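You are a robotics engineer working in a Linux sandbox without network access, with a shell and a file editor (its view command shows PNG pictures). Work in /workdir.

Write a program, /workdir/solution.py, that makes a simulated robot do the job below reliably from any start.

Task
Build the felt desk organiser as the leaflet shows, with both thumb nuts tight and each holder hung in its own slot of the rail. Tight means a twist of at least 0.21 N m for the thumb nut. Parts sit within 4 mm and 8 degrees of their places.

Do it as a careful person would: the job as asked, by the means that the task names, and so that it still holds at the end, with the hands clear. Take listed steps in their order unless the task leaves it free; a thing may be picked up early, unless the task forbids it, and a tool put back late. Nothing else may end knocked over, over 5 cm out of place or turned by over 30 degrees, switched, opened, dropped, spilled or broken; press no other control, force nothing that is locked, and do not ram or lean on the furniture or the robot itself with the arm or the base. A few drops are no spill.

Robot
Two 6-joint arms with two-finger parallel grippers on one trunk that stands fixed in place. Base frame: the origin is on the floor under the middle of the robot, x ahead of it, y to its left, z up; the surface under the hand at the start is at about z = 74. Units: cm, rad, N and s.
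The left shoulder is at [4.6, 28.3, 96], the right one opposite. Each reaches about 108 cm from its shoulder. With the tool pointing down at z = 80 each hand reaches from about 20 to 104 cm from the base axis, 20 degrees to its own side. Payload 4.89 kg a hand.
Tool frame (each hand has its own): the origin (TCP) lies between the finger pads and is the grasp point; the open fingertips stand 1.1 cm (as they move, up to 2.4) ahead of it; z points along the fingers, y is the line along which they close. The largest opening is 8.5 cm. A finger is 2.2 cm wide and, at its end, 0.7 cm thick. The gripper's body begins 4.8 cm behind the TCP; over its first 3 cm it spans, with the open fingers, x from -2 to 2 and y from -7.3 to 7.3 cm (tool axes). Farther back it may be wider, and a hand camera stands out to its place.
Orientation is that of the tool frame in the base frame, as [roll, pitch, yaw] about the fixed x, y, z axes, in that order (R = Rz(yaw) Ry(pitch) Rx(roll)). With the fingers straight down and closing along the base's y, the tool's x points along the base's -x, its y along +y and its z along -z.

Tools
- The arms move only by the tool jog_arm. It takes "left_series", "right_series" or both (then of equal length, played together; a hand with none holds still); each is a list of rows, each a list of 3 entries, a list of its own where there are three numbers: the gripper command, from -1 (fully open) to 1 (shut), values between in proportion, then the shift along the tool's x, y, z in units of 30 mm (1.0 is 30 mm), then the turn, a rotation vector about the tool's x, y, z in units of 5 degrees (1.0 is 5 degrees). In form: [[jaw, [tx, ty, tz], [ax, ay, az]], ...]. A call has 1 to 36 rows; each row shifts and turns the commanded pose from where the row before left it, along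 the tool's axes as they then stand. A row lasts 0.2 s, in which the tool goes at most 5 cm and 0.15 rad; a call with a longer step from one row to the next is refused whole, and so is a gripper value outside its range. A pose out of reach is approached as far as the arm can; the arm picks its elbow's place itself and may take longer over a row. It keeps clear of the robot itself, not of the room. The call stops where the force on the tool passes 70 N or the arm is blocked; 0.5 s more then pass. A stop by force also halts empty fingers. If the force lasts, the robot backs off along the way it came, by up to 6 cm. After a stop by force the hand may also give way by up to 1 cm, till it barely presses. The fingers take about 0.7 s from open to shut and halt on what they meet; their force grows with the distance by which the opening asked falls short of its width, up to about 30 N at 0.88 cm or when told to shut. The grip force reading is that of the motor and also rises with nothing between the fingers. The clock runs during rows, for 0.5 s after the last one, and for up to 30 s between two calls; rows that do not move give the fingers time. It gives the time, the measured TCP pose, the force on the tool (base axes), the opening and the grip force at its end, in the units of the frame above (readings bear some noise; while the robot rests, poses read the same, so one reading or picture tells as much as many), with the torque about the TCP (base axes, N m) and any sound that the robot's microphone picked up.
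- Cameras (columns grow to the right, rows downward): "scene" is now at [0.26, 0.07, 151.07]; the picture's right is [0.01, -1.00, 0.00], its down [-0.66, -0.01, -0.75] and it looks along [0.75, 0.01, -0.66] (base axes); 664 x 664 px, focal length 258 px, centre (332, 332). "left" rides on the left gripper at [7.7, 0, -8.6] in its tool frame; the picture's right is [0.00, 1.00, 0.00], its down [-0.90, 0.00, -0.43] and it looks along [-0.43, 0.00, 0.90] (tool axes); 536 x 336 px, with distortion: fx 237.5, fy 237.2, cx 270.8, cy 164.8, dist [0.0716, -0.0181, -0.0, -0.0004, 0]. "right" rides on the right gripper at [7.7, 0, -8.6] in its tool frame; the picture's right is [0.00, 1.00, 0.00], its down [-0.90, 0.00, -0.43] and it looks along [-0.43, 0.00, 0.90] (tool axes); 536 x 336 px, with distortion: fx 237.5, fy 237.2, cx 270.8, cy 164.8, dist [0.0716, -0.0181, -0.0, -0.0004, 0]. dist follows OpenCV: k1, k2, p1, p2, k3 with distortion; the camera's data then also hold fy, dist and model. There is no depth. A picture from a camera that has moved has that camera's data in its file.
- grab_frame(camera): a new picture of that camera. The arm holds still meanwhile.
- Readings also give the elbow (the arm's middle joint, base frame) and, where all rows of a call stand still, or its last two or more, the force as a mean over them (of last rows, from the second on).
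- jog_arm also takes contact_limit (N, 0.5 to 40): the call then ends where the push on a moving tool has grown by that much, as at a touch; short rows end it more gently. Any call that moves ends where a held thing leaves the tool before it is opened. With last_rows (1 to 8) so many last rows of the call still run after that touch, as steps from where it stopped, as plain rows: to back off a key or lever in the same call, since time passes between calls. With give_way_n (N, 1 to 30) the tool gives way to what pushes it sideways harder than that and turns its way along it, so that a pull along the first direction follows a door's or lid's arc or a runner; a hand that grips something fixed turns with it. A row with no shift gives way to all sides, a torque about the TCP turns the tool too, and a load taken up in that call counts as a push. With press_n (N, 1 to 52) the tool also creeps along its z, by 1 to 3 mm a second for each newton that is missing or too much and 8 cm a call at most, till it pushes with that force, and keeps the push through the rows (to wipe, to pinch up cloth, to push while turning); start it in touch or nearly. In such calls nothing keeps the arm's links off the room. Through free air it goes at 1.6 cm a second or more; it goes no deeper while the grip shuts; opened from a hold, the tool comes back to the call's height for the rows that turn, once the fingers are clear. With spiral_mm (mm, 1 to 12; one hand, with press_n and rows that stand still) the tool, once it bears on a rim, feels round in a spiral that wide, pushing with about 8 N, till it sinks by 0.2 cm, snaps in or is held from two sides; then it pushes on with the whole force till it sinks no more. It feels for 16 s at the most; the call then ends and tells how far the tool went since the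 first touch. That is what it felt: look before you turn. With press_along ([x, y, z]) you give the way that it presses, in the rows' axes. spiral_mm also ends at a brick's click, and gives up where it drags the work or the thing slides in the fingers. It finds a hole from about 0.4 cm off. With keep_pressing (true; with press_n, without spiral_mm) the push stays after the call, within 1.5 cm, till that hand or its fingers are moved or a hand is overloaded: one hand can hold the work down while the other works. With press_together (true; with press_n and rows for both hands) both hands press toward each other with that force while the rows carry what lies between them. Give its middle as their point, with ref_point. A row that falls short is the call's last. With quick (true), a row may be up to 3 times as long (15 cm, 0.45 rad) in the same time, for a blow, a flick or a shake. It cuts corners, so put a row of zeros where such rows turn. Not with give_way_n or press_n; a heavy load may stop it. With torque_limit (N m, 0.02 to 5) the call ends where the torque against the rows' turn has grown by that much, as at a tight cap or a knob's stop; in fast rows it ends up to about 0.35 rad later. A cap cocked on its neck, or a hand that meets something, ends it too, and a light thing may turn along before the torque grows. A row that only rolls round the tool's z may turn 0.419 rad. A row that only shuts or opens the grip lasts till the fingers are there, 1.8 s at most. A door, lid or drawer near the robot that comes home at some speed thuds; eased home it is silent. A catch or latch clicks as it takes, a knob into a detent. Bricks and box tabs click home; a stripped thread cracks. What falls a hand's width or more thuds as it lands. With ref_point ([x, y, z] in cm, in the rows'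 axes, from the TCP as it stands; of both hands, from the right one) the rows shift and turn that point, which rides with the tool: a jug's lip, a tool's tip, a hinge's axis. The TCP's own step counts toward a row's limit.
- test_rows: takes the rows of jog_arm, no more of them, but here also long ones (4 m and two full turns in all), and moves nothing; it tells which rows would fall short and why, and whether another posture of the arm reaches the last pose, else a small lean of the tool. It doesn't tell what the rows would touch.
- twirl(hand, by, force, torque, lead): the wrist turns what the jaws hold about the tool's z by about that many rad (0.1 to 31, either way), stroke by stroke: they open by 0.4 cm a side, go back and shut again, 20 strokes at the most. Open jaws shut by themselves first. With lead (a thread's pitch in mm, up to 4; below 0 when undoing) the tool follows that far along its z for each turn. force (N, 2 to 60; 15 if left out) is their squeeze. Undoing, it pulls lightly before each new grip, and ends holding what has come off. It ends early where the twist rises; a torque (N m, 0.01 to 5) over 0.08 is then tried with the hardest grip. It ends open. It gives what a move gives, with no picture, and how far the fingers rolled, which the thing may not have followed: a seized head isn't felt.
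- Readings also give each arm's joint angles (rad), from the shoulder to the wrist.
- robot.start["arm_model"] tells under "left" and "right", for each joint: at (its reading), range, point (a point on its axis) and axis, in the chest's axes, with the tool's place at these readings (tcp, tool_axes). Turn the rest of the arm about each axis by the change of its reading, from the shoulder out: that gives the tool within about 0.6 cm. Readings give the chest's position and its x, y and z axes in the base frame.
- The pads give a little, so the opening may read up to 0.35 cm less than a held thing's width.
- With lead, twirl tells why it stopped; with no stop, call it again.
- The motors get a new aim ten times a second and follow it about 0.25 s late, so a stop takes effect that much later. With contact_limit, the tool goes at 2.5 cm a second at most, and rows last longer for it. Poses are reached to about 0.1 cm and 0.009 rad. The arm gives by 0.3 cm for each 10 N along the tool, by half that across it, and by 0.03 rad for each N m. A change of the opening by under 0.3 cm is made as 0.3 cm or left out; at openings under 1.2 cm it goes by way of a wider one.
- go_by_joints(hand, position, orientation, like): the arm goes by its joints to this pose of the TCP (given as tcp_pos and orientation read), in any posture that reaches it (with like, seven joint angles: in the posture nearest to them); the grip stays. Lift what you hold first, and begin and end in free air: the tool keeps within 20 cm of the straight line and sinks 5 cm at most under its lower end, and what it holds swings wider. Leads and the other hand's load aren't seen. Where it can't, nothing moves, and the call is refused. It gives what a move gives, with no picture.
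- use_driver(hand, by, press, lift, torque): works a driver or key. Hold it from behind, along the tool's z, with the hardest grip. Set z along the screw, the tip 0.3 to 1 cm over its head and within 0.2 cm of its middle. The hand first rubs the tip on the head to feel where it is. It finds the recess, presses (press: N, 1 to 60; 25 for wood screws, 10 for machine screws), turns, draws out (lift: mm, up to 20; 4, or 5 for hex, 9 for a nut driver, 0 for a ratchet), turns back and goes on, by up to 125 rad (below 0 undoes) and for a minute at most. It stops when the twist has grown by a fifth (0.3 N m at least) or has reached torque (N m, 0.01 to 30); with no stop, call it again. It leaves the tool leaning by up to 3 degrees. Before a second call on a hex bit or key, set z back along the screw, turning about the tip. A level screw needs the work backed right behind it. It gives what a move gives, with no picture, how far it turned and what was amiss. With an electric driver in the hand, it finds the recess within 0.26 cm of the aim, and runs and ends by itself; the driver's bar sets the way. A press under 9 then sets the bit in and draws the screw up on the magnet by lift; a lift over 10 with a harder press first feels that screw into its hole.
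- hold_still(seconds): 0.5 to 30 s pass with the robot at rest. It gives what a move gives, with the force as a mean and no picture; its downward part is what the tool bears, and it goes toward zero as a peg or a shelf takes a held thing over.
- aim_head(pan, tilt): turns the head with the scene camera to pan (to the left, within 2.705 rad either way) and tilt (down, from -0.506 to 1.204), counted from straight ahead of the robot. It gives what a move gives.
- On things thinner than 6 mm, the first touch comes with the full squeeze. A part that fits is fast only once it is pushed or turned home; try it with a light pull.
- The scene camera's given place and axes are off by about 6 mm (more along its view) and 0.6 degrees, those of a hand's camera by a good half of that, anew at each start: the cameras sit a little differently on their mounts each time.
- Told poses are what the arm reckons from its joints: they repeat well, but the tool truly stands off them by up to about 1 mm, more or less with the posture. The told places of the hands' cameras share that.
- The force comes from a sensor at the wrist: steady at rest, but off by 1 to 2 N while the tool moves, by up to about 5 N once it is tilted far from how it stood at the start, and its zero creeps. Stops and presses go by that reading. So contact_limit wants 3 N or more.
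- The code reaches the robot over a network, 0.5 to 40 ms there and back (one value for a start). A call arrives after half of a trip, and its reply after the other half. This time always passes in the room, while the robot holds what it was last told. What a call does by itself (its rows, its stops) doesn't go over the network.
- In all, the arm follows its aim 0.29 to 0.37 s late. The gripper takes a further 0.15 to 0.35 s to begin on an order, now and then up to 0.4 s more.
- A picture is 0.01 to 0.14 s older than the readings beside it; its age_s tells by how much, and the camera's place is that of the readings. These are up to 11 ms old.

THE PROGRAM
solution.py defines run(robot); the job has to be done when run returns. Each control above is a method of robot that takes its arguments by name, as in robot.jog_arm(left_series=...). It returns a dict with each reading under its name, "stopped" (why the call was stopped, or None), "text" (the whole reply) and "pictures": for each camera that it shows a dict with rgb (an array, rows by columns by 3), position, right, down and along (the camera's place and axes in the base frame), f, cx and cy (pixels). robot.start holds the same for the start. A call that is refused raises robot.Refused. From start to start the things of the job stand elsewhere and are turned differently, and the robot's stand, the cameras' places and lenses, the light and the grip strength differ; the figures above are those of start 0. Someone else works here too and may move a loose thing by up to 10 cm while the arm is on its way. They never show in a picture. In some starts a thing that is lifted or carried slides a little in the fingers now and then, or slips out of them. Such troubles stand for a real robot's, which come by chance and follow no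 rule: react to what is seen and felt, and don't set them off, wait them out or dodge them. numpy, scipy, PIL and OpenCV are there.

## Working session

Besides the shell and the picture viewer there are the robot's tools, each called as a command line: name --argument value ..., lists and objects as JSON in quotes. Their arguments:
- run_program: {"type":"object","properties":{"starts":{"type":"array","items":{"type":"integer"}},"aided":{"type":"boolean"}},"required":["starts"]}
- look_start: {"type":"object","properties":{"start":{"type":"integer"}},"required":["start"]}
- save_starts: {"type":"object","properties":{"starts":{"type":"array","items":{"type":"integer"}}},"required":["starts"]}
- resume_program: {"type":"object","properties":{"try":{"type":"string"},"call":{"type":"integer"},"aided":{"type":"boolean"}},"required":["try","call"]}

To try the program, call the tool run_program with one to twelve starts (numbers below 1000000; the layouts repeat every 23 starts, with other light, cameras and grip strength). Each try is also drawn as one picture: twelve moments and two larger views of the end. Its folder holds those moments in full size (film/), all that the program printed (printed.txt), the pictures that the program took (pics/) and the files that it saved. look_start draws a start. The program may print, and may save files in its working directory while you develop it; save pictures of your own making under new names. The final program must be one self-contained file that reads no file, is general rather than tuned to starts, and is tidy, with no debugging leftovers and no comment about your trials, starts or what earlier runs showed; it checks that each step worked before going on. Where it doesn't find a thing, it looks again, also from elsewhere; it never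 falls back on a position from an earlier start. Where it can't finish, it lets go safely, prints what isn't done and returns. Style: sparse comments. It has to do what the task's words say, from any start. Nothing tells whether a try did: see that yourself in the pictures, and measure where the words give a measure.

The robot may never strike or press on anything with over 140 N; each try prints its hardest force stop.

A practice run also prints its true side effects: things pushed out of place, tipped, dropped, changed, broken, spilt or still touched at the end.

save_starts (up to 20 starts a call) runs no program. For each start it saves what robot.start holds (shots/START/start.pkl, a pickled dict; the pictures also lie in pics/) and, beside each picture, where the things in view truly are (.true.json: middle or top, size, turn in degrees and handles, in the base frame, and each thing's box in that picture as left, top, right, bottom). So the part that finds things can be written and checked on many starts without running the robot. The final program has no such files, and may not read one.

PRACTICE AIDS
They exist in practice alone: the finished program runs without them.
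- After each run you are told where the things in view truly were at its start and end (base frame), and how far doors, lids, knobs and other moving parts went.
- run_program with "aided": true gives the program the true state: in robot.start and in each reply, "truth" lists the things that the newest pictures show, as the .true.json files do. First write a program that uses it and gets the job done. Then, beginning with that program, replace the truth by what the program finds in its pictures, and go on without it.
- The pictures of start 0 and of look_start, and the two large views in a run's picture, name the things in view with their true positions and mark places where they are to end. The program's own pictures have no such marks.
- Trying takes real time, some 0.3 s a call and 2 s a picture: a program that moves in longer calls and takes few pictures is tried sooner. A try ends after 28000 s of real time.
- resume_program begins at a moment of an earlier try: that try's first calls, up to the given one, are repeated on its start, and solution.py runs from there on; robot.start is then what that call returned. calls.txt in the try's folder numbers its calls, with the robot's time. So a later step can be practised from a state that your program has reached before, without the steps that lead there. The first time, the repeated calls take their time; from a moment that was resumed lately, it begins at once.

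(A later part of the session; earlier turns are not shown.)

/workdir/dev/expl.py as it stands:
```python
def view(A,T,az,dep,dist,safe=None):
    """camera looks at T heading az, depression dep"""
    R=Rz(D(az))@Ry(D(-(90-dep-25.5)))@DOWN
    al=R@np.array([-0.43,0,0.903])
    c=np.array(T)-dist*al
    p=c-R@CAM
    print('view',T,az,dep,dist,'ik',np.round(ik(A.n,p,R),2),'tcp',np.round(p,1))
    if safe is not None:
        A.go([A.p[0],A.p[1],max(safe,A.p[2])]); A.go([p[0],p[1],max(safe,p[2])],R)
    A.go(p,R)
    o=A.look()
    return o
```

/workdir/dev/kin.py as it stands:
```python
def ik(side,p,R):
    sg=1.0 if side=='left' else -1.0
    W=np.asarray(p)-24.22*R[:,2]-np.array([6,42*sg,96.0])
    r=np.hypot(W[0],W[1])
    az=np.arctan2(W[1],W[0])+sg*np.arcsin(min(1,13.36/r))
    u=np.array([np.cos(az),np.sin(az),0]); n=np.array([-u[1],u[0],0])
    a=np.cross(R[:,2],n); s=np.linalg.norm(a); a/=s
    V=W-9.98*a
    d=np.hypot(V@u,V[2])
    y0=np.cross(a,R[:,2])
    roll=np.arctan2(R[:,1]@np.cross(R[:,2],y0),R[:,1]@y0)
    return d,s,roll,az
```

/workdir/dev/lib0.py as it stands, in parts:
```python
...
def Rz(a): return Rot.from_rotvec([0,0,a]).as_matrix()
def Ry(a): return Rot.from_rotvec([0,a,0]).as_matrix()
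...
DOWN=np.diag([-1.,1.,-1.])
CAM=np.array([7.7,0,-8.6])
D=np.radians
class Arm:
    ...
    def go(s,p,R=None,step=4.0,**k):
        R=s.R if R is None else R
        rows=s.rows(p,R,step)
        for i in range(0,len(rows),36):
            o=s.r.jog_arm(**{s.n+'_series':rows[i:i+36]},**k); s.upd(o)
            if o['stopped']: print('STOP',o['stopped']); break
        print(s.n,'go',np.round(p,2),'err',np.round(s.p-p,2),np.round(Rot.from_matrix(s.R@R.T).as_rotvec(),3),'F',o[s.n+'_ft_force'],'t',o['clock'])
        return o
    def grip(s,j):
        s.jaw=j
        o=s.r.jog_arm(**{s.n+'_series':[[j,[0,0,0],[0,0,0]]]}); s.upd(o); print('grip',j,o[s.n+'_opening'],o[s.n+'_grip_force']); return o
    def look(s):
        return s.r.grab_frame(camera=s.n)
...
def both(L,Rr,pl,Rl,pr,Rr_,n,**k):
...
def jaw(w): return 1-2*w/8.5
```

View /workdir/view/a.png

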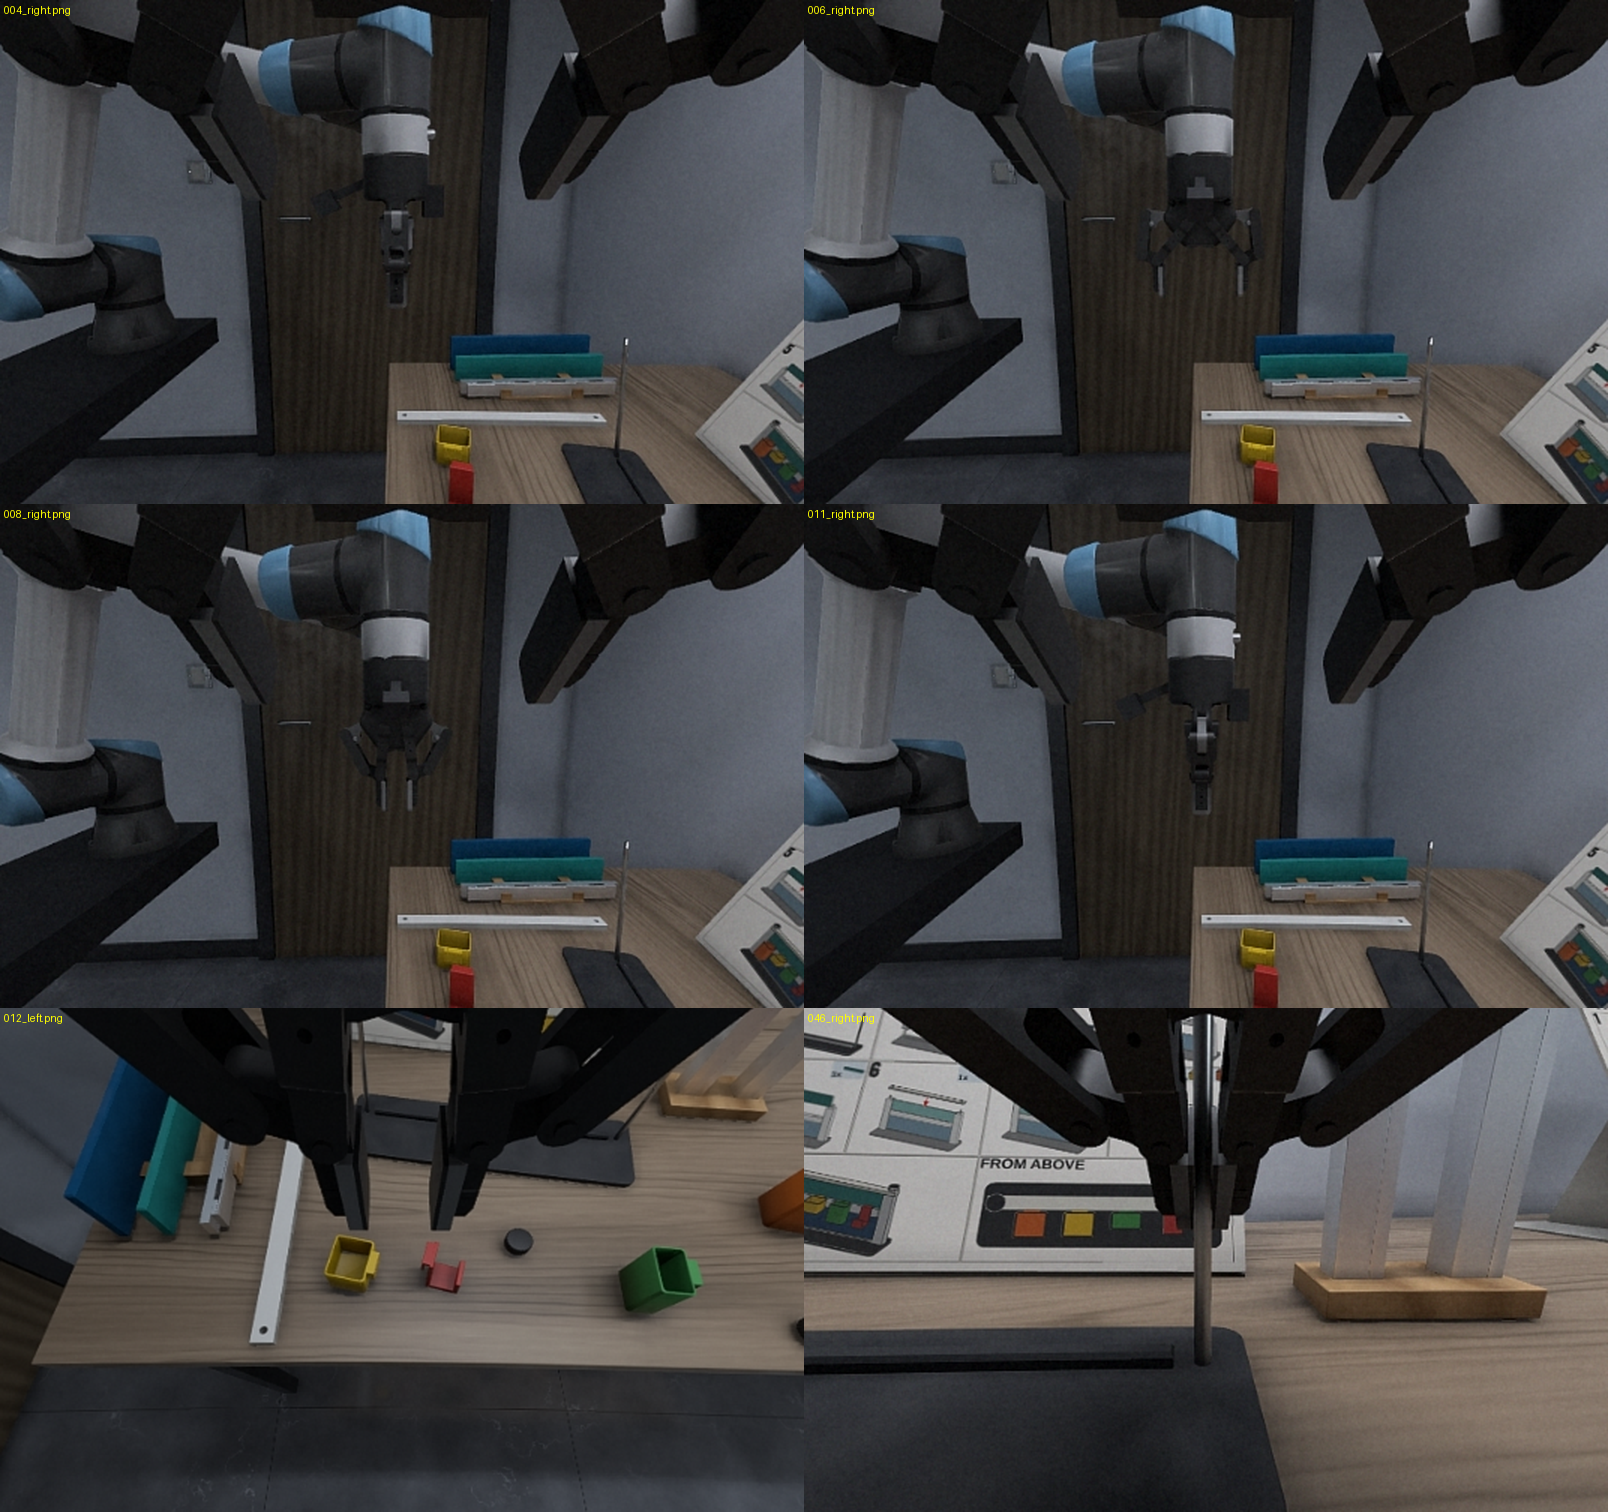

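```bash
cd /workdir
cat dev/lib0.py dev/kin.py dev/expl.py - > solution.py <<'E'
import builtins
def run(robot):
    global print
    log=builtins.print
    print=lambda *a,**k:None
    A={'left':Arm(robot,'left'),'right':Arm(robot,'right')}
    last={}
    def get(o,name):
        for t in o['truth']:
            if t['name']==name: return t
    def s(t): return None if t is None else (t['centre'],t['yaw'],t['tilt'])
    for name in ('pen cup','marker pocket','clip dish','narrow felt panel','cable hook','wide felt panel'):
        t=get(robot.start,name); c=np.array(t['centre'])
        a=A['left' if c[1]>-2 else 'right']; b=A['right' if a.n=='left' else 'left']
        b.go([55,35 if b.n=='left' else -35,105],DOWN)
        yaw=D(t['yaw']+(0 if 'panel' in name else 90)); yaw=(yaw+np.pi/2)%np.pi-np.pi/2
        R=Rz(yaw)@DOWN; top=t['foot_top_z'][1]
        if ik(a.n,[c[0],c[1],95],R)[0]>80: continue
        w=t['size'][1 if 'panel' in name else 0]
        a.jaw=jaw(w+1.6)
        a.go([a.p[0],a.p[1],max(a.p[2],97)]); a.go([c[0],c[1],97],R); t1=get(a.look(),name)
        a.go([c[0],c[1],top+4]); t2=get(a.look(),name)
        if t2 is None or np.abs(np.array(t2['centre'])-c).max()>0.2 or t1 is None:
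            log(name,'MOVED',s(t),s(t1),s(t2),a.o['clock']); a.go([c[0],c[1],97]); continue
        z=max(top+0.2,76.8) if 'hook' not in name else 77
        o=a.go([c[0],c[1],z]); 
        o=a.grip(1); w0=o[a.n+'_opening']; ev=[]
        ref=np.array(get(o,name)['centre'])-a.p
        if abs(w0-w)>0.4: log(name,'BADGRIP',w0,s(t),s(get(o,name)))
        for p in ([0,0,z+3],[0,0,95],[-8,0,95],[-8,5,95],[0,0,95],[0,0,z+3],[0,0,z+.1]):
            o=a.go([c[0]+p[0],c[1]+p[1],p[2]],step=2.5); u=get(o,name)
            d=np.array(u['centre'])-a.p-ref
            if o['stopped'] or np.abs(d).max()>0.25 or u['tilt']>1: ev.append((p,o['stopped'],d.round(1).tolist(),u['tilt'],o[a.n+'_opening'],o['clock'],[k+str(v) for k,v in o.items() if 'sound' in k or 'heard' in k]))
            if o[a.n+'_opening']<w0-0.5: break
        log(name,w0,o[a.n+'_grip_force'],ev)
        a.grip(jaw(w+1.2)); a.go([a.p[0],a.p[1],97])
E
```

```text
(no output)
```

run_program --starts '[0,1,2,4,6,8,13,14,16,18,20,22]' --aided true

```text
start 0: the program ran to its end; ended at 117 s after 92 calls; force stops 0; side effects: none; picture: runs/006_start0/film.png
truly, at the start (base frame, cm): organiser base middle [88.2, -3.3, 83.0], turned -99.0 degrees; grooved post middle [94.9, -28.8, 83.4], turned -97.0 degrees; grooved post middle [94.1, -35.3, 83.4], turned -97.0 degrees; wide felt panel middle [87.8, 37.0, 78.4], turned 3.0 degrees; narrow felt panel middle [88.0, 32.6, 77.3], turned 3.0 degrees; slotted rail middle [88.2, 27.7, 76.0], turned 3.0 degrees; top bar middle [78.8, 20.4, 74.5], turned 0.0 degrees; pen cup middle [77.5, -34.7, 77.7], turned -103.0 degrees; clip dish middle [70.0, 12.1, 75.6], turned 168.0 degrees; marker pocket middle [67.9, -16.9, 76.7], turned 174.0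 degrees; cable hook middle [69.3, 3.2, 76.5], turned -14.0 degrees; thumb nut middle [63.9, -31.2, 74.8], turned 176.0 degrees; thumb nut middle [73.2, -5.2, 74.8], turned 82.0 degrees; peg holder middle [94.5, -31.9, 76.0], turned -97.0 degrees; slotted holder middle [88.0, 32.6, 75.1], turned -87.0 degrees
truly, at the end (base frame, cm): organiser base middle [88.2, -3.3, 83.0], turned -99.0 degrees; grooved post middle [94.9, -28.8, 83.4], turned -97.0 degrees; grooved post middle [94.1, -35.3, 83.4], turned -97.0 degrees; wide felt panel middle [87.8, 37.0, 78.4], turned 3.0 degrees; narrow felt panel middle [88.1, 32.5, 77.3], turned 3.0 degrees; slotted rail middle [88.2, 27.7, 76.0], turned 3.0 degrees; top bar middle [78.8, 20.4, 74.5], turned 0.0 degrees; pen cup middle [77.5, -34.7, 77.7], turned -103.0 degrees; clip dish middle [70.0, 12.1, 75.6], turned 168.0 degrees; marker pocket middle [64.1, -25.5, 76.3], turned -64.0 degrees; cable hook middle [70.5, 6.5, 75.4], turned 36.0 degrees; thumb nut middle [63.9, -31.2, 74.8], turned 176.0 degrees; thumb nut middle [73.2, -5.2, 74.8], turned 82.0 degrees; slotted holder middle [88.0, 32.6, 75.1], turned -87.0 degrees; spear finial middle [70.5, -64.5, 75.5], turned 180.0 degrees
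pen cup 4.6 29.4 []
marker pocket 4.6 0.1 [([0, 0, 95], 'stopped in row 5 (right hand): the held thing left the tool; the commanded pose is now the measured one', [-4.1, -8.2, -15.0], 106, 3.52, 33.6, ['heardthud'])]
clip dish 4.6 29.9 []
narrow felt panel 0.64 28.8 []
cable hook 2.81 23.8 [([0, 0, 95], 'stopped in row 5 (left hand): the held thing left the tool; the commanded pose is now the measured one', [0.5, 2.2, -15.2], 89, 0.0, 94.4, [])]
wide felt panel 0.64 29.1 []

start 1: the program ran to its end; ended at 136 s after 102 calls; force stops 0; side effects: none; picture: runs/006_start1/film.png
truly, at the start (base frame, cm): organiser base middle [92.2, -5.6, 83.0], turned 106.0 degrees; grooved post middle [91.6, -33.7, 83.4], turned -99.0 degrees; grooved post middle [90.5, -40.1, 83.4], turned -99.0 degrees; wide felt panel middle [85.4, 29.7, 78.4], turned 3.0 degrees; narrow felt panel middle [85.7, 25.2, 77.3], turned 3.0 degrees; slotted rail middle [86.0, 20.3, 76.0], turned 3.0 degrees; top bar middle [87.0, 15.3, 74.5], turned 0.0 degrees; pen cup middle [79.4, -35.2, 77.7], turned 104.0 degrees; clip dish middle [70.7, -3.0, 75.6], turned -39.0 degrees; marker pocket middle [78.3, -6.2, 76.7], turned -162.0 degrees; cable hook middle [77.0, -19.2, 76.5], turned 72.0 degrees; thumb nut middle [72.7, -41.3, 74.8], turned -24.0 degrees; thumb nut middle [77.2, -27.3, 74.8], turned -47.0 degrees; peg holder middle [91.1, -36.7, 76.0], turned -99.0 degrees
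truly, at the end (base frame, cm): organiser base middle [92.2, -5.6, 83.0], turned 106.0 degrees; grooved post middle [91.6, -33.7, 83.4], turned -99.0 degrees; grooved post middle [90.5, -40.1, 83.4], turned -99.0 degrees; wide felt panel middle [85.4, 29.7, 78.4], turned 3.0 degrees; narrow felt panel middle [85.8, 25.2, 77.3], turned 3.0 degrees; slotted rail middle [86.0, 20.3, 76.0], turned 3.0 degrees; top bar middle [87.0, 15.3, 74.5], turned 0.0 degrees; pen cup middle [79.5, -35.1, 77.7], turned 104.0 degrees; clip dish middle [70.7, -2.9, 75.6], turned -39.0 degrees; marker pocket middle [78.2, -6.2, 76.7], turned -162.0 degrees; cable hook middle [77.0, -19.2, 76.5], turned 72.0 degrees; thumb nut middle [72.7, -41.3, 74.8], turned -24.0 degrees; thumb nut middle [77.2, -27.3, 74.8], turned -47.0 degrees; slotted holder middle [85.7, 25.2, 75.1], turned -87.0 degrees; leaflet middle [117.4, 4.7, 87.3], turned -85.0 degrees
pen cup 4.59 42.4 []
marker pocket 4.59 42.2 []
clip dish 4.59 42.6 []
narrow felt panel 0.59 41.5 []
cable hook 2.8 42.7 []
wide felt panel 0.59 41.7 []

start 2: the program ran to its end; ended at 135 s after 102 calls; force stops 0; side effects: none; picture: runs/006_start2/film.png
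truly, at the start (base frame, cm): organiser base middle [92.8, -13.9, 83.0], turned 84.0 degrees; grooved post middle [97.9, -38.7, 83.4], turned -84.0 degrees; grooved post middle [98.7, -45.1, 83.4], turned -84.0 degrees; wide felt panel middle [82.1, 23.6, 78.4], turned 0.0 degrees; narrow felt panel middle [82.1, 19.1, 77.3], turned 0.0 degrees; slotted rail middle [82.1, 14.2, 76.0], turned 0.0 degrees; top bar middle [81.4, 9.0, 74.5], turned -2.0 degrees; pen cup middle [78.4, -27.5, 77.7], turned 100.0 degrees; clip dish middle [68.6, -33.8, 75.6], turned -41.0 degrees; marker pocket middle [76.3, -14.0, 76.7], turned -173.0 degrees; cable hook middle [77.6, -35.6, 76.5], turned -4.0 degrees; thumb nut middle [69.3, -44.6, 74.8], turned -7.0 degrees; thumb nut middle [76.7, -45.0, 74.8], turned 33.0 degrees; slotted holder middle [82.1, 19.1, 75.1], turned -90.0 degrees
truly, at the end (base frame, cm): organiser base middle [92.8, -13.9, 83.0], turned 84.0 degrees; grooved post middle [97.9, -38.7, 83.4], turned -84.0 degrees; grooved post middle [98.7, -45.1, 83.4], turned -84.0 degrees; wide felt panel middle [82.2, 23.6, 78.4], turned 0.0 degrees; narrow felt panel middle [82.1, 19.2, 77.3], turned 0.0 degrees; slotted rail middle [82.1, 14.2, 76.0], turned 0.0 degrees; top bar middle [81.4, 9.0, 74.5], turned -2.0 degrees; pen cup middle [78.4, -27.5, 77.7], turned 100.0 degrees; clip dish middle [68.7, -33.8, 75.6], turned -41.0 degrees; marker pocket middle [76.4, -14.0, 76.7], turned -173.0 degrees; cable hook middle [77.7, -35.6, 76.5], turned -4.0 degrees; thumb nut middle [69.3, -44.6, 74.8], turned -7.0 degrees; thumb nut middle [76.7, -45.0, 74.8], turned 33.0 degrees; slotted holder middle [82.1, 19.1, 75.1], turned -90.0 degrees; leaflet middle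 [115.4, -3.4, 87.3], turned -99.0 degrees
pen cup 4.6 26.1 []
marker pocket 4.6 25.7 []
clip dish 4.6 25.8 []
narrow felt panel 0.65 25.6 []
cable hook 2.81 25.4 []
wide felt panel 0.65 24.6 []

start 4: the program ran to its end; ended at 137 s after 102 calls; force stops 0; side effects: none; picture: runs/006_start4/film.png
truly, at the start (base frame, cm): organiser base middle [95.5, -5.5, 83.0], turned -78.0 degrees; grooved post middle [91.2, -31.0, 83.4], turned -78.0 degrees; grooved post middle [92.6, -37.3, 83.4], turned -78.0 degrees; wide felt panel middle [87.8, 31.3, 78.4], turned -1.0 degrees; narrow felt panel middle [87.7, 26.8, 77.3], turned -1.0 degrees; slotted rail middle [87.6, 21.9, 76.0], turned -1.0 degrees; top bar middle [87.6, 16.1, 74.5], turned -1.0 degrees; pen cup middle [74.8, -5.4, 77.7], turned -114.0 degrees; clip dish middle [79.8, 9.3, 75.6], turned -45.0 degrees; marker pocket middle [72.8, 8.8, 76.7], turned -91.0 degrees; cable hook middle [82.6, -8.7, 76.5], turned -167.0 degrees; thumb nut middle [80.9, -40.1, 74.8], turned -32.0 degrees; thumb nut middle [75.5, -25.0, 74.8], turned 4.0 degrees; slotted holder middle [87.7, 26.8, 75.1], turned -91.0 degrees
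truly, at the end (base frame, cm): organiser base middle [95.5, -5.5, 83.0], turned -78.0 degrees; grooved post middle [91.2, -31.0, 83.4], turned -78.0 degrees; grooved post middle [92.6, -37.3, 83.4], turned -78.0 degrees; wide felt panel middle [87.8, 31.3, 78.4], turned -1.0 degrees; narrow felt panel middle [87.7, 26.8, 77.3], turned -1.0 degrees; slotted rail middle [87.6, 21.9, 76.0], turned -1.0 degrees; top bar middle [87.6, 16.1, 74.5], turned -1.0 degrees; pen cup middle [74.8, -5.5, 77.7], turned -114.0 degrees; clip dish middle [79.8, 9.3, 75.6], turned -45.0 degrees; marker pocket middle [72.8, 8.8, 76.7], turned -91.0 degrees; cable hook middle [82.6, -8.8, 76.5], turned -168.0 degrees; thumb nut middle [80.9, -40.1, 74.8], turned -32.0 degrees; thumb nut middle [75.5, -25.0, 74.8], turned 4.0 degrees; slotted holder middle [87.7, 26.8, 75.1], turned -91.0 degrees
pen cup 4.6 32.3 []
marker pocket 4.6 32.2 []
clip dish 4.6 32.8 []
narrow felt panel 0.62 31.3 []
cable hook 2.81 32.9 []
wide felt panel 0.62 32.0 []

start 6: the program ran to its end; ended at 125 s after 102 calls; force stops 0; side effects: none; picture: runs/006_start6/film.png
truly, at the start (base frame, cm): organiser base middle [88.6, -0.7, 83.0], turned -86.0 degrees; grooved post middle [91.1, -27.8, 83.4], turned -85.0 degrees; grooved post middle [91.7, -34.3, 83.4], turned -85.0 degrees; wide felt panel middle [85.1, 35.6, 78.4], turned 8.0 degrees; narrow felt panel middle [85.8, 31.1, 77.3], turned 8.0 degrees; slotted rail middle [86.4, 26.3, 76.0], turned 8.0 degrees; top bar middle [82.0, 20.3, 74.5], turned 0.0 degrees; pen cup middle [70.4, -5.4, 77.7], turned 143.0 degrees; clip dish middle [70.5, 13.6, 75.6], turned 127.0 degrees; marker pocket middle [77.0, -25.4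, 76.7], turned 91.0 degrees; cable hook middle [75.3, 2.8, 76.5], turned 28.0 degrees; thumb nut middle [68.5, -17.2, 74.8], turned -8.0 degrees; thumb nut middle [77.9, -33.6, 74.8], turned -171.0 degrees; slotted holder middle [85.8, 31.1, 75.1], turned -82.0 degrees; peg holder middle [91.4, -30.9, 76.0], turned -85.0 degrees
truly, at the end (base frame, cm): organiser base middle [88.6, -0.7, 83.0], turned -86.0 degrees; grooved post middle [91.1, -27.8, 83.4], turned -85.0 degrees; grooved post middle [91.7, -34.3, 83.4], turned -85.0 degrees; wide felt panel middle [85.1, 35.6, 78.4], turned 8.0 degrees; narrow felt panel middle [85.7, 31.1, 77.3], turned 8.0 degrees; slotted rail middle [86.4, 26.3, 76.0], turned 8.0 degrees; top bar middle [82.0, 20.3, 74.5], turned 0.0 degrees; pen cup middle [70.4, -5.4, 77.7], turned 143.0 degrees; clip dish middle [70.5, 13.5, 75.6], turned 127.0 degrees; marker pocket middle [77.1, -25.4, 76.7], turned 91.0 degrees; cable hook middle [75.3, 2.7, 76.5], turned 28.0 degrees; thumb nut middle [68.5, -17.2, 74.8], turned -8.0 degrees; thumb nut middle [77.9, -33.6, 74.8], turned -171.0 degrees; slotted holder middle [85.8, 31.1, 75.1], turned -82.0 degrees; spear finial middle [70.5, -64.5, 75.5], turned 180.0 degrees
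pen cup 4.59 25.0 []
marker pocket 4.59 24.1 []
clip dish 4.59 24.7 []
narrow felt panel 0.63 24.7 []
cable hook 2.81 25.4 []
wide felt panel 0.63 23.8 []

start 8: the program ran to its end; ended at 119 s after 92 calls; force stops 0; side effects: none; picture: runs/006_start8/film.png
truly, at the start (base frame, cm): organiser base middle [95.2, -0.1, 83.0], turned -91.0 degrees; grooved post middle [87.8, -22.7, 83.4], turned -89.0 degrees; grooved post middle [88.0, -29.2, 83.4], turned -89.0 degrees; wide felt panel middle [79.3, 36.5, 78.4], turned -4.0 degrees; narrow felt panel middle [78.9, 32.1, 77.3], turned -4.0 degrees; slotted rail middle [78.6, 27.2, 76.0], turned -4.0 degrees; top bar middle [81.3, 21.8, 74.5], turned -1.0 degrees; pen cup middle [75.9, -3.4, 77.7], turned 63.0 degrees; clip dish middle [68.8, -18.1, 75.6], turned -89.0 degrees; marker pocket middle [78.1, -11.1, 76.7], turned 11.0 degrees; cable hook middle [82.2, 5.4, 76.5], turned 57.0 degrees; thumb nut middle [80.0, -23.6, 74.8], turned 94.0 degrees; thumb nut middle [76.4, -36.4, 74.8], turned -14.0 degrees; slotted holder middle [78.9, 32.1, 75.1], turned -94.0 degrees; peg holder middle [87.9, -25.8, 76.0], turned -89.0 degrees
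truly, at the end (base frame, cm): organiser base middle [95.2, -0.1, 83.0], turned -91.0 degrees; grooved post middle [87.8, -22.7, 83.4], turned -89.0 degrees; grooved post middle [88.0, -29.2, 83.4], turned -89.0 degrees; wide felt panel middle [79.3, 36.5, 78.4], turned -4.0 degrees; narrow felt panel middle [78.9, 32.1, 77.3], turned -4.0 degrees; slotted rail middle [78.6, 27.2, 76.0], turned -4.0 degrees; top bar middle [81.3, 21.8, 74.5], turned -1.0 degrees; pen cup middle [75.9, -3.3, 77.7], turned 63.0 degrees; clip dish middle [65.6, -26.5, 75.6], turned -87.0 degrees; marker pocket middle [78.1, -11.0, 76.7], turned 11.0 degrees; cable hook middle [82.3, 5.3, 76.5], turned 57.0 degrees; thumb nut middle [80.0, -23.6, 74.8], turned 94.0 degrees; thumb nut middle [76.4, -36.4, 74.8], turned -14.0 degrees; slotted holder middle [78.9, 32.1, 75.1], turned -94.0 degrees; spear finial middle [70.5, -64.5, 75.5], turned 180.0 degrees
pen cup 4.6 26.6 []
marker pocket 4.6 26.6 []
clip dish MOVED ([68.8, -18.1, 75.6], -89.0, 0) ([68.8, -18.1, 75.6], -89.0, 0) ([66.7, -23.7, 75.6], -87.0, 0) 50.5
narrow felt panel 0.65 26.3 []
cable hook 2.79 27.3 []
wide felt panel 0.65 26.8 []

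start 13: the program ran to its end; ended at 113 s after 86 calls; force stops 0; side effects: none; picture: runs/006_start13/film.png
truly, at the start (base frame, cm): organiser base middle [92.5, -5.6, 83.0], turned -88.0 degrees; grooved post middle [93.5, -32.9, 83.4], turned -93.0 degrees; grooved post middle [93.1, -39.4, 83.4], turned -93.0 degrees; wide felt panel middle [84.6, 31.3, 78.4], turned 2.0 degrees; narrow felt panel middle [84.8, 26.8, 77.3], turned 2.0 degrees; slotted rail middle [85.0, 21.9, 76.0], turned 2.0 degrees; top bar middle [80.0, 16.0, 74.5], turned -1.0 degrees; pen cup middle [82.2, -42.1, 77.7], turned -19.0 degrees; clip dish middle [68.3, -0.7, 75.6], turned -20.0 degrees; marker pocket middle [78.9, -5.3, 76.7], turned 152.0 degrees; cable hook middle [78.3, -21.9, 76.5], turned 100.0 degrees; thumb nut middle [65.1, -40.6, 74.8], turned -101.0 degrees; thumb nut middle [73.3, -28.4, 74.8], turned 37.0 degrees; slotted holder middle [84.8, 26.8, 75.1], turned -88.0 degrees; peg holder middle [93.3, -36.0, 76.0], turned -93.0 degrees
truly, at the end (base frame, cm): organiser base middle [92.5, -5.6, 83.0], turned -88.0 degrees; grooved post middle [93.5, -32.9, 83.4], turned -93.0 degrees; grooved post middle [93.1, -39.4, 83.4], turned -93.0 degrees; wide felt panel middle [84.7, 31.2, 78.4], turned 2.0 degrees; narrow felt panel middle [84.7, 26.8, 77.3], turned 2.0 degrees; slotted rail middle [85.0, 21.9, 76.0], turned 2.0 degrees; top bar middle [80.0, 16.0, 74.5], turned -1.0 degrees; pen cup middle [82.2, -42.2, 77.7], turned -19.0 degrees; clip dish middle [68.3, -0.7, 75.6], turned -20.0 degrees; marker pocket middle [77.6, 4.0, 76.7], turned 148.0 degrees; cable hook middle [77.9, -21.8, 76.5], turned 101.0 degrees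; thumb nut middle [65.1, -40.6, 74.8], turned -101.0 degrees; thumb nut middle [73.3, -28.4, 74.8], turned 37.0 degrees; slotted holder middle [84.8, 26.8, 75.1], turned -88.0 degrees
pen cup 4.61 31.4 []
marker pocket MOVED ([78.9, -5.3, 76.7], 152.0, 0) ([78.9, -5.3, 76.7], 152.0, 0) ([78.1, 0.8, 76.7], 148.0, 0) 28.9
clip dish 4.61 31.4 []
narrow felt panel 0.64 30.6 []
cable hook 2.82 25.2 [([0, 0, 80], 'stopped in row 2 (right hand): the held thing left the tool; the commanded pose is now the measured one', [-0.4, 0.1, -2.6], 0, 0.0, 88.6, [])]
wide felt panel 0.64 30.7 []

start 14: the program ran to its end; ended at 127 s after 97 calls; force stops 0; side effects: none; picture: runs/006_start14/film.png
truly, at the start (base frame, cm): organiser base middle [90.6, -2.5, 83.0], turned -93.0 degrees; grooved post middle [86.3, -27.4, 83.4], turned -104.0 degrees; grooved post middle [84.8, -33.7, 83.4], turned -104.0 degrees; wide felt panel middle [81.1, 35.0, 78.4], turned 1.0 degrees; narrow felt panel middle [81.2, 30.5, 77.3], turned 1.0 degrees; slotted rail middle [81.3, 25.6, 76.0], turned 1.0 degrees; top bar middle [80.0, 21.1, 74.5], turned 1.0 degrees; pen cup middle [72.7, 13.2, 77.7], turned 140.0 degrees; clip dish middle [79.5, 1.5, 75.6], turned 90.0 degrees; marker pocket middle [71.8, -25.4, 76.7], turned 6.0 degrees; cable hook middle [72.2, -6.0, 76.5], turned -108.0 degrees; thumb nut middle [96.3, -26.6, 74.8], turned -81.0 degrees; thumb nut middle [76.9, -34.1, 74.8], turned -87.0 degrees; slotted holder middle [81.2, 30.5, 75.1], turned -89.0 degrees
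truly, at the end (base frame, cm): organiser base middle [90.6, -2.5, 83.0], turned -93.0 degrees; grooved post middle [86.3, -27.4, 83.4], turned -104.0 degrees; grooved post middle [84.8, -33.7, 83.4], turned -104.0 degrees; wide felt panel middle [81.2, 35.0, 78.4], turned 1.0 degrees; narrow felt panel middle [81.2, 30.5, 77.3], turned 1.0 degrees; slotted rail middle [81.3, 25.6, 76.0], turned 1.0 degrees; top bar middle [80.0, 21.1, 74.5], turned 1.0 degrees; pen cup middle [72.7, 13.4, 77.7], turned 139.0 degrees; clip dish middle [79.6, 1.5, 75.6], turned 90.0 degrees; marker pocket middle [71.9, -25.3, 76.7], turned 6.0 degrees; cable hook middle [72.2, -5.8, 76.5], turned -108.0 degrees; thumb nut middle [96.3, -26.6, 74.8], turned -81.0 degrees; thumb nut middle [76.9, -34.1, 74.8], turned -87.0 degrees; slotted holder middle [81.2, 30.5, 75.1], turned -89.0 degrees; peg holder middle [85.6, -30.4, 76.0], turned -104.0 degrees; spear finial middle [70.5, -64.5, 75.5], turned 180.0 degrees
pen cup 4.6 2.0 [([0, 0, 95], 'stopped in row 5 (left hand): the held thing left the tool; the commanded pose is now the measured one', [0.1, 0.2, -13.3], 0, 2.77, 11.6, [])]
marker pocket 4.6 28.5 []
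clip dish 4.6 28.9 []
narrow felt panel 0.65 27.7 []
cable hook 2.81 29.1 []
wide felt panel 0.65 28.2 []

start 16: the program ran to its end; ended at 137 s after 102 calls; force stops 0; side effects: none; picture: runs/006_start16/film.png
truly, at the start (base frame, cm): organiser base middle [85.7, -10.0, 83.0], turned 92.0 degrees; grooved post middle [86.4, -35.2, 83.4], turned -57.0 degrees; grooved post middle [90.0, -40.6, 83.4], turned -57.0 degrees; wide felt panel middle [85.9, 25.4, 78.4], turned 3.0 degrees; narrow felt panel middle [86.1, 20.9, 77.3], turned 3.0 degrees; slotted rail middle [86.4, 16.0, 76.0], turned 3.0 degrees; top bar middle [82.0, 10.3, 74.5], turned 0.0 degrees; pen cup middle [73.5, -42.1, 77.7], turned 61.0 degrees; clip dish middle [73.1, -12.2, 75.6], turned 91.0 degrees; marker pocket middle [70.0, -1.6, 76.7], turned 19.0 degrees; cable hook middle [72.2, -21.5, 76.5], turned -49.0 degrees; thumb nut middle [82.1, -53.6, 74.8], turned 150.0 degrees; thumb nut middle [66.0, -23.9, 74.8], turned 180.0 degrees; slotted holder middle [86.1, 20.9, 75.1], turned -87.0 degrees; peg holder middle [88.1, -37.8, 76.0], turned -57.0 degrees
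truly, at the end (base frame, cm): organiser base middle [85.7, -10.0, 83.0], turned 92.0 degrees; grooved post middle [86.4, -35.2, 83.4], turned -57.0 degrees; grooved post middle [90.0, -40.6, 83.4], turned -57.0 degrees; wide felt panel middle [85.9, 25.5, 78.4], turned 3.0 degrees; narrow felt panel middle [86.1, 20.9, 77.3], turned 3.0 degrees; slotted rail middle [86.4, 16.0, 76.0], turned 3.0 degrees; top bar middle [82.0, 10.3, 74.5], turned 0.0 degrees; pen cup middle [73.5, -42.1, 77.7], turned 61.0 degrees; clip dish middle [73.1, -12.2, 75.6], turned 91.0 degrees; marker pocket middle [70.1, -1.7, 76.7], turned 19.0 degrees; cable hook middle [72.2, -21.6, 76.5], turned -49.0 degrees; thumb nut middle [82.1, -53.6, 74.8], turned 150.0 degrees; thumb nut middle [66.0, -23.9, 74.8], turned 180.0 degrees; slotted holder middle [86.1, 20.9, 75.1], turned -87.0 degrees; peg holder middle [88.1, -37.8, 76.0], turned -57.0 degrees
pen cup 4.59 20.1 []
marker pocket 4.59 19.4 []
clip dish 4.59 19.6 []
narrow felt panel 0.63 20.1 []
cable hook 2.81 20.0 []
wide felt panel 0.63 19.4 []

start 18: the program ran to its end; ended at 122 s after 93 calls; force stops 0; side effects: none; picture: runs/006_start18/film.png
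truly, at the start (base frame, cm): organiser base middle [87.3, -10.5, 83.0], turned -94.0 degrees; grooved post middle [96.8, -36.7, 83.4], turned -54.0 degrees; grooved post middle [100.6, -42.0, 83.4], turned -54.0 degrees; wide felt panel middle [87.8, 24.1, 78.4], turned -3.0 degrees; narrow felt panel middle [87.6, 19.6, 77.3], turned -3.0 degrees; slotted rail middle [87.4, 14.7, 76.0], turned -3.0 degrees; top bar middle [82.0, 10.3, 74.5], turned 0.0 degrees; pen cup middle [65.0, -14.1, 77.7], turned -179.0 degrees; clip dish middle [68.7, -3.4, 75.6], turned -81.0 degrees; marker pocket middle [73.1, -14.7, 76.7], turned -10.0 degrees; cable hook middle [66.2, -38.0, 76.5], turned -104.0 degrees; thumb nut middle [74.2, -21.6, 74.8], turned 90.0 degrees; thumb nut middle [68.7, -21.0, 74.8], turned 134.0 degrees; slotted holder middle [87.6, 19.6, 75.1], turned -93.0 degrees
truly, at the end (base frame, cm): organiser base middle [87.3, -10.5, 83.0], turned -94.0 degrees; grooved post middle [96.8, -36.7, 83.4], turned -54.0 degrees; grooved post middle [100.6, -42.0, 83.4], turned -54.0 degrees; wide felt panel middle [87.6, 24.1, 78.4], turned -3.0 degrees; narrow felt panel middle [87.7, 19.6, 77.3], turned -3.0 degrees; slotted rail middle [87.4, 14.7, 76.0], turned -3.0 degrees; top bar middle [82.0, 10.3, 74.5], turned 0.0 degrees; pen cup middle [65.0, -14.1, 77.7], turned -179.0 degrees; clip dish middle [68.7, -3.4, 75.6], turned -81.0 degrees; marker pocket middle [73.1, -14.7, 76.7], turned -10.0 degrees; cable hook middle [78.5, -46.7, 75.4], turned -130.0 degrees; thumb nut middle [74.2, -21.6, 74.8], turned 90.0 degrees; thumb nut middle [68.7, -21.0, 74.8], turned 134.0 degrees; slotted holder middle [87.6, 19.6, 75.1], turned -93.0 degrees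; leaflet middle [114.0, -9.5, 87.3], turned -91.0 degrees
pen cup 4.59 26.8 []
marker pocket 4.59 26.9 []
clip dish 4.59 26.5 []
narrow felt panel 0.63 25.9 []
cable hook 2.81 22.0 [([-8, 0, 95], 'stopped in row 3 (right hand): the held thing left the tool; the commanded pose is now the measured one', [17.9, -8.5, -18.8], 89, 0.0, 106.7, ['heardthud'])]
wide felt panel 0.63 21.9 [([0, 0, 95], None, [-0.2, 0.1, -12.8], 0, 0.0, 120.0, ['heardthud'])]

start 20: the program ran to its end; ended at 140 s after 102 calls; force stops 0; side effects: none; picture: runs/006_start20/film.png
truly, at the start (base frame, cm): organiser base middle [90.7, -6.6, 83.0], turned -96.0 degrees; grooved post middle [85.1, -33.1, 83.4], turned -51.0 degrees; grooved post middle [89.2, -38.1, 83.4], turned -51.0 degrees; wide felt panel middle [86.8, 30.5, 78.4], turned -1.0 degrees; narrow felt panel middle [86.7, 26.0, 77.3], turned -1.0 degrees; slotted rail middle [86.7, 21.1, 76.0], turned -1.0 degrees; top bar middle [83.6, 13.8, 74.5], turned 0.0 degrees; pen cup middle [71.4, -40.5, 77.7], turned 74.0 degrees; clip dish middle [77.8, 2.3, 75.6], turned -60.0 degrees; marker pocket middle [66.0, -2.8, 76.7], turned 86.0 degrees; cable hook middle [73.8, -20.0, 76.5], turned -179.0 degrees; thumb nut middle [66.2, -19.7, 74.8], turned -140.0 degrees; thumb nut middle [79.3, -13.6, 74.8], turned 37.0 degrees; slotted holder middle [86.7, 26.0, 75.1], turned -91.0 degrees
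truly, at the end (base frame, cm): organiser base middle [90.7, -6.6, 83.0], turned -96.0 degrees; grooved post middle [85.1, -33.1, 83.4], turned -51.0 degrees; grooved post middle [89.2, -38.1, 83.4], turned -51.0 degrees; wide felt panel middle [86.8, 30.5, 78.4], turned -1.0 degrees; narrow felt panel middle [86.7, 25.9, 77.3], turned -1.0 degrees; slotted rail middle [86.7, 21.1, 76.0], turned -1.0 degrees; top bar middle [83.6, 13.8, 74.5], turned 0.0 degrees; pen cup middle [71.4, -40.5, 77.7], turned 74.0 degrees; clip dish middle [77.8, 2.4, 75.6], turned -60.0 degrees; marker pocket middle [66.0, -2.7, 76.7], turned 86.0 degrees; cable hook middle [73.7, -20.1, 76.5], turned -179.0 degrees; thumb nut middle [66.2, -19.7, 74.8], turned -140.0 degrees; thumb nut middle [79.3, -13.6, 74.8], turned 37.0 degrees; slotted holder middle [86.7, 26.0, 75.1], turned -91.0 degrees; peg holder middle [87.0, -35.5, 76.0], turned -51.0 degrees
pen cup 4.61 28.5 [([-8, 5, 95], None, [0.0, -0.0, -0.5], 1, 4.61, 14.9, []), ([0, 0, 95], None, [0.0, 0.0, -0.6], 1, 4.61, 16.4, []), ([0, 0, 84.7], None, [-0.0, 0.0, -0.6], 1, 4.61, 18.1, []), ([0, 0, 81.8], None, [-0.0, 0.0, -0.5], 1, 4.61, 19.2, [])]
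marker pocket 4.61 28.8 []
clip dish 4.61 28.6 []
narrow felt panel 0.65 27.6 []
cable hook 2.81 28.8 []
wide felt panel 0.65 28.3 []

start 22: the program ran to its end; ended at 139 s after 102 calls; force stops 0; side effects: none; picture: runs/006_start22/film.png
truly, at the start (base frame, cm): organiser base middle [94.5, -5.0, 83.0], turned -90.0 degrees; grooved post middle [86.0, -34.3, 83.4], turned -97.0 degrees; grooved post middle [85.3, -40.8, 83.4], turned -97.0 degrees; wide felt panel middle [90.5, 31.2, 78.4], turned -8.0 degrees; narrow felt panel middle [89.8, 26.8, 77.3], turned -8.0 degrees; slotted rail middle [89.2, 21.9, 76.0], turned -8.0 degrees; top bar middle [87.2, 15.9, 74.5], turned 1.0 degrees; pen cup middle [81.4, -17.3, 77.7], turned -31.0 degrees; clip dish middle [81.4, -6.0, 75.6], turned 159.0 degrees; marker pocket middle [77.5, 10.3, 76.7], turned 82.0 degrees; cable hook middle [72.2, -38.9, 76.5], turned 75.0 degrees; thumb nut middle [74.9, -9.8, 74.8], turned 113.0 degrees; thumb nut middle [75.5, -25.2, 74.8], turned 83.0 degrees; slotted holder middle [89.8, 26.8, 75.1], turned -98.0 degrees
truly, at the end (base frame, cm): organiser base middle [94.5, -5.0, 83.0], turned -90.0 degrees; grooved post middle [86.0, -34.3, 83.4], turned -97.0 degrees; grooved post middle [85.3, -40.8, 83.4], turned -97.0 degrees; wide felt panel middle [90.4, 31.1, 78.4], turned -8.0 degrees; narrow felt panel middle [89.9, 26.8, 77.3], turned -8.0 degrees; slotted rail middle [89.2, 21.9, 76.0], turned -8.0 degrees; top bar middle [87.2, 15.9, 74.5], turned 1.0 degrees; pen cup middle [81.4, -17.3, 77.7], turned -31.0 degrees; clip dish middle [81.4, -6.1, 75.6], turned 159.0 degrees; marker pocket middle [77.5, 10.3, 76.7], turned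 82.0 degrees; cable hook middle [72.3, -38.9, 76.5], turned 75.0 degrees; thumb nut middle [74.9, -9.8, 74.8], turned 113.0 degrees; thumb nut middle [75.5, -25.2, 74.8], turned 83.0 degrees; slotted holder middle [89.8, 26.8, 75.1], turned -98.0 degrees; peg holder middle [85.7, -37.4, 76.0], turned -97.0 degrees
pen cup 4.61 43.8 []
marker pocket 4.61 43.1 []
clip dish 4.61 44.2 []
narrow felt panel 0.61 42.5 []
cable hook 2.81 43.7 []
wide felt panel 0.61 42.3 []
```

```bash
cd /workdir
cat dev/lib0.py dev/kin.py dev/expl.py - > solution.py <<'E'
import builtins,json
def run(robot):
    global print
    print=lambda *a,**k:None
    L=Arm(robot,'left'); R=Arm(robot,'right')
    rec=[]
    def shot(A):
        P=A.look()['pictures'][A.n]; rec.append((A.n,A.p,A.R,{k:v for k,v in P.items() if k!='rgb'}))
    def P(x,y,z,h,t):
        Rm=Rz(D(h))@Ry(D(-t))@DOWN; return np.array([x,y,z])-Rm@CAM,Rm
    for l,r in (((55,38,116,-10,12),(58,-14,114,-20,10)),((58,8,114,20,10),(55,-46,116,10,12)),((78,30,114,-20,5),(78,-38,114,20,5)),((80,36,112,-85,5),(78,-48,112,85,5))):
        both(L,R,*P(*l),*P(*r),14); shot(L); shot(R)
    both(L,R,*P(55,40,114,0,0),*P(55,-45,114,0,0),14)
    T=[t for t in robot.start['truth'] if t['name'] in('pen cup','clip dish','marker pocket','cable hook')]
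    for A,y in ((L,30),(R,-35)):
        t=min(T,key=lambda t:np.hypot(t['centre'][0]-60,t['centre'][1]-y))
        for az,dep in ((0,85),(-100,65),(100,65)):
            Rm=Rz(D(az))@Ry(D(-(90-dep-25.5)))@DOWN
            c=np.array(t['centre'])-30*(Rm@np.array([-0.43,0,0.903])); p=c-Rm@CAM; p[2]=max(p[2],96)
            if az==100: A.go([A.p[0],A.p[1],98],DOWN)
            A.go(p,Rm); shot(A)
        A.go([A.p[0],A.p[1],100],DOWN); A.go(*P(55,y*1.3,114,0,0))
    pickle.dump(rec,open('rec.pkl','wb'))
E
```

```text
(no output)
```

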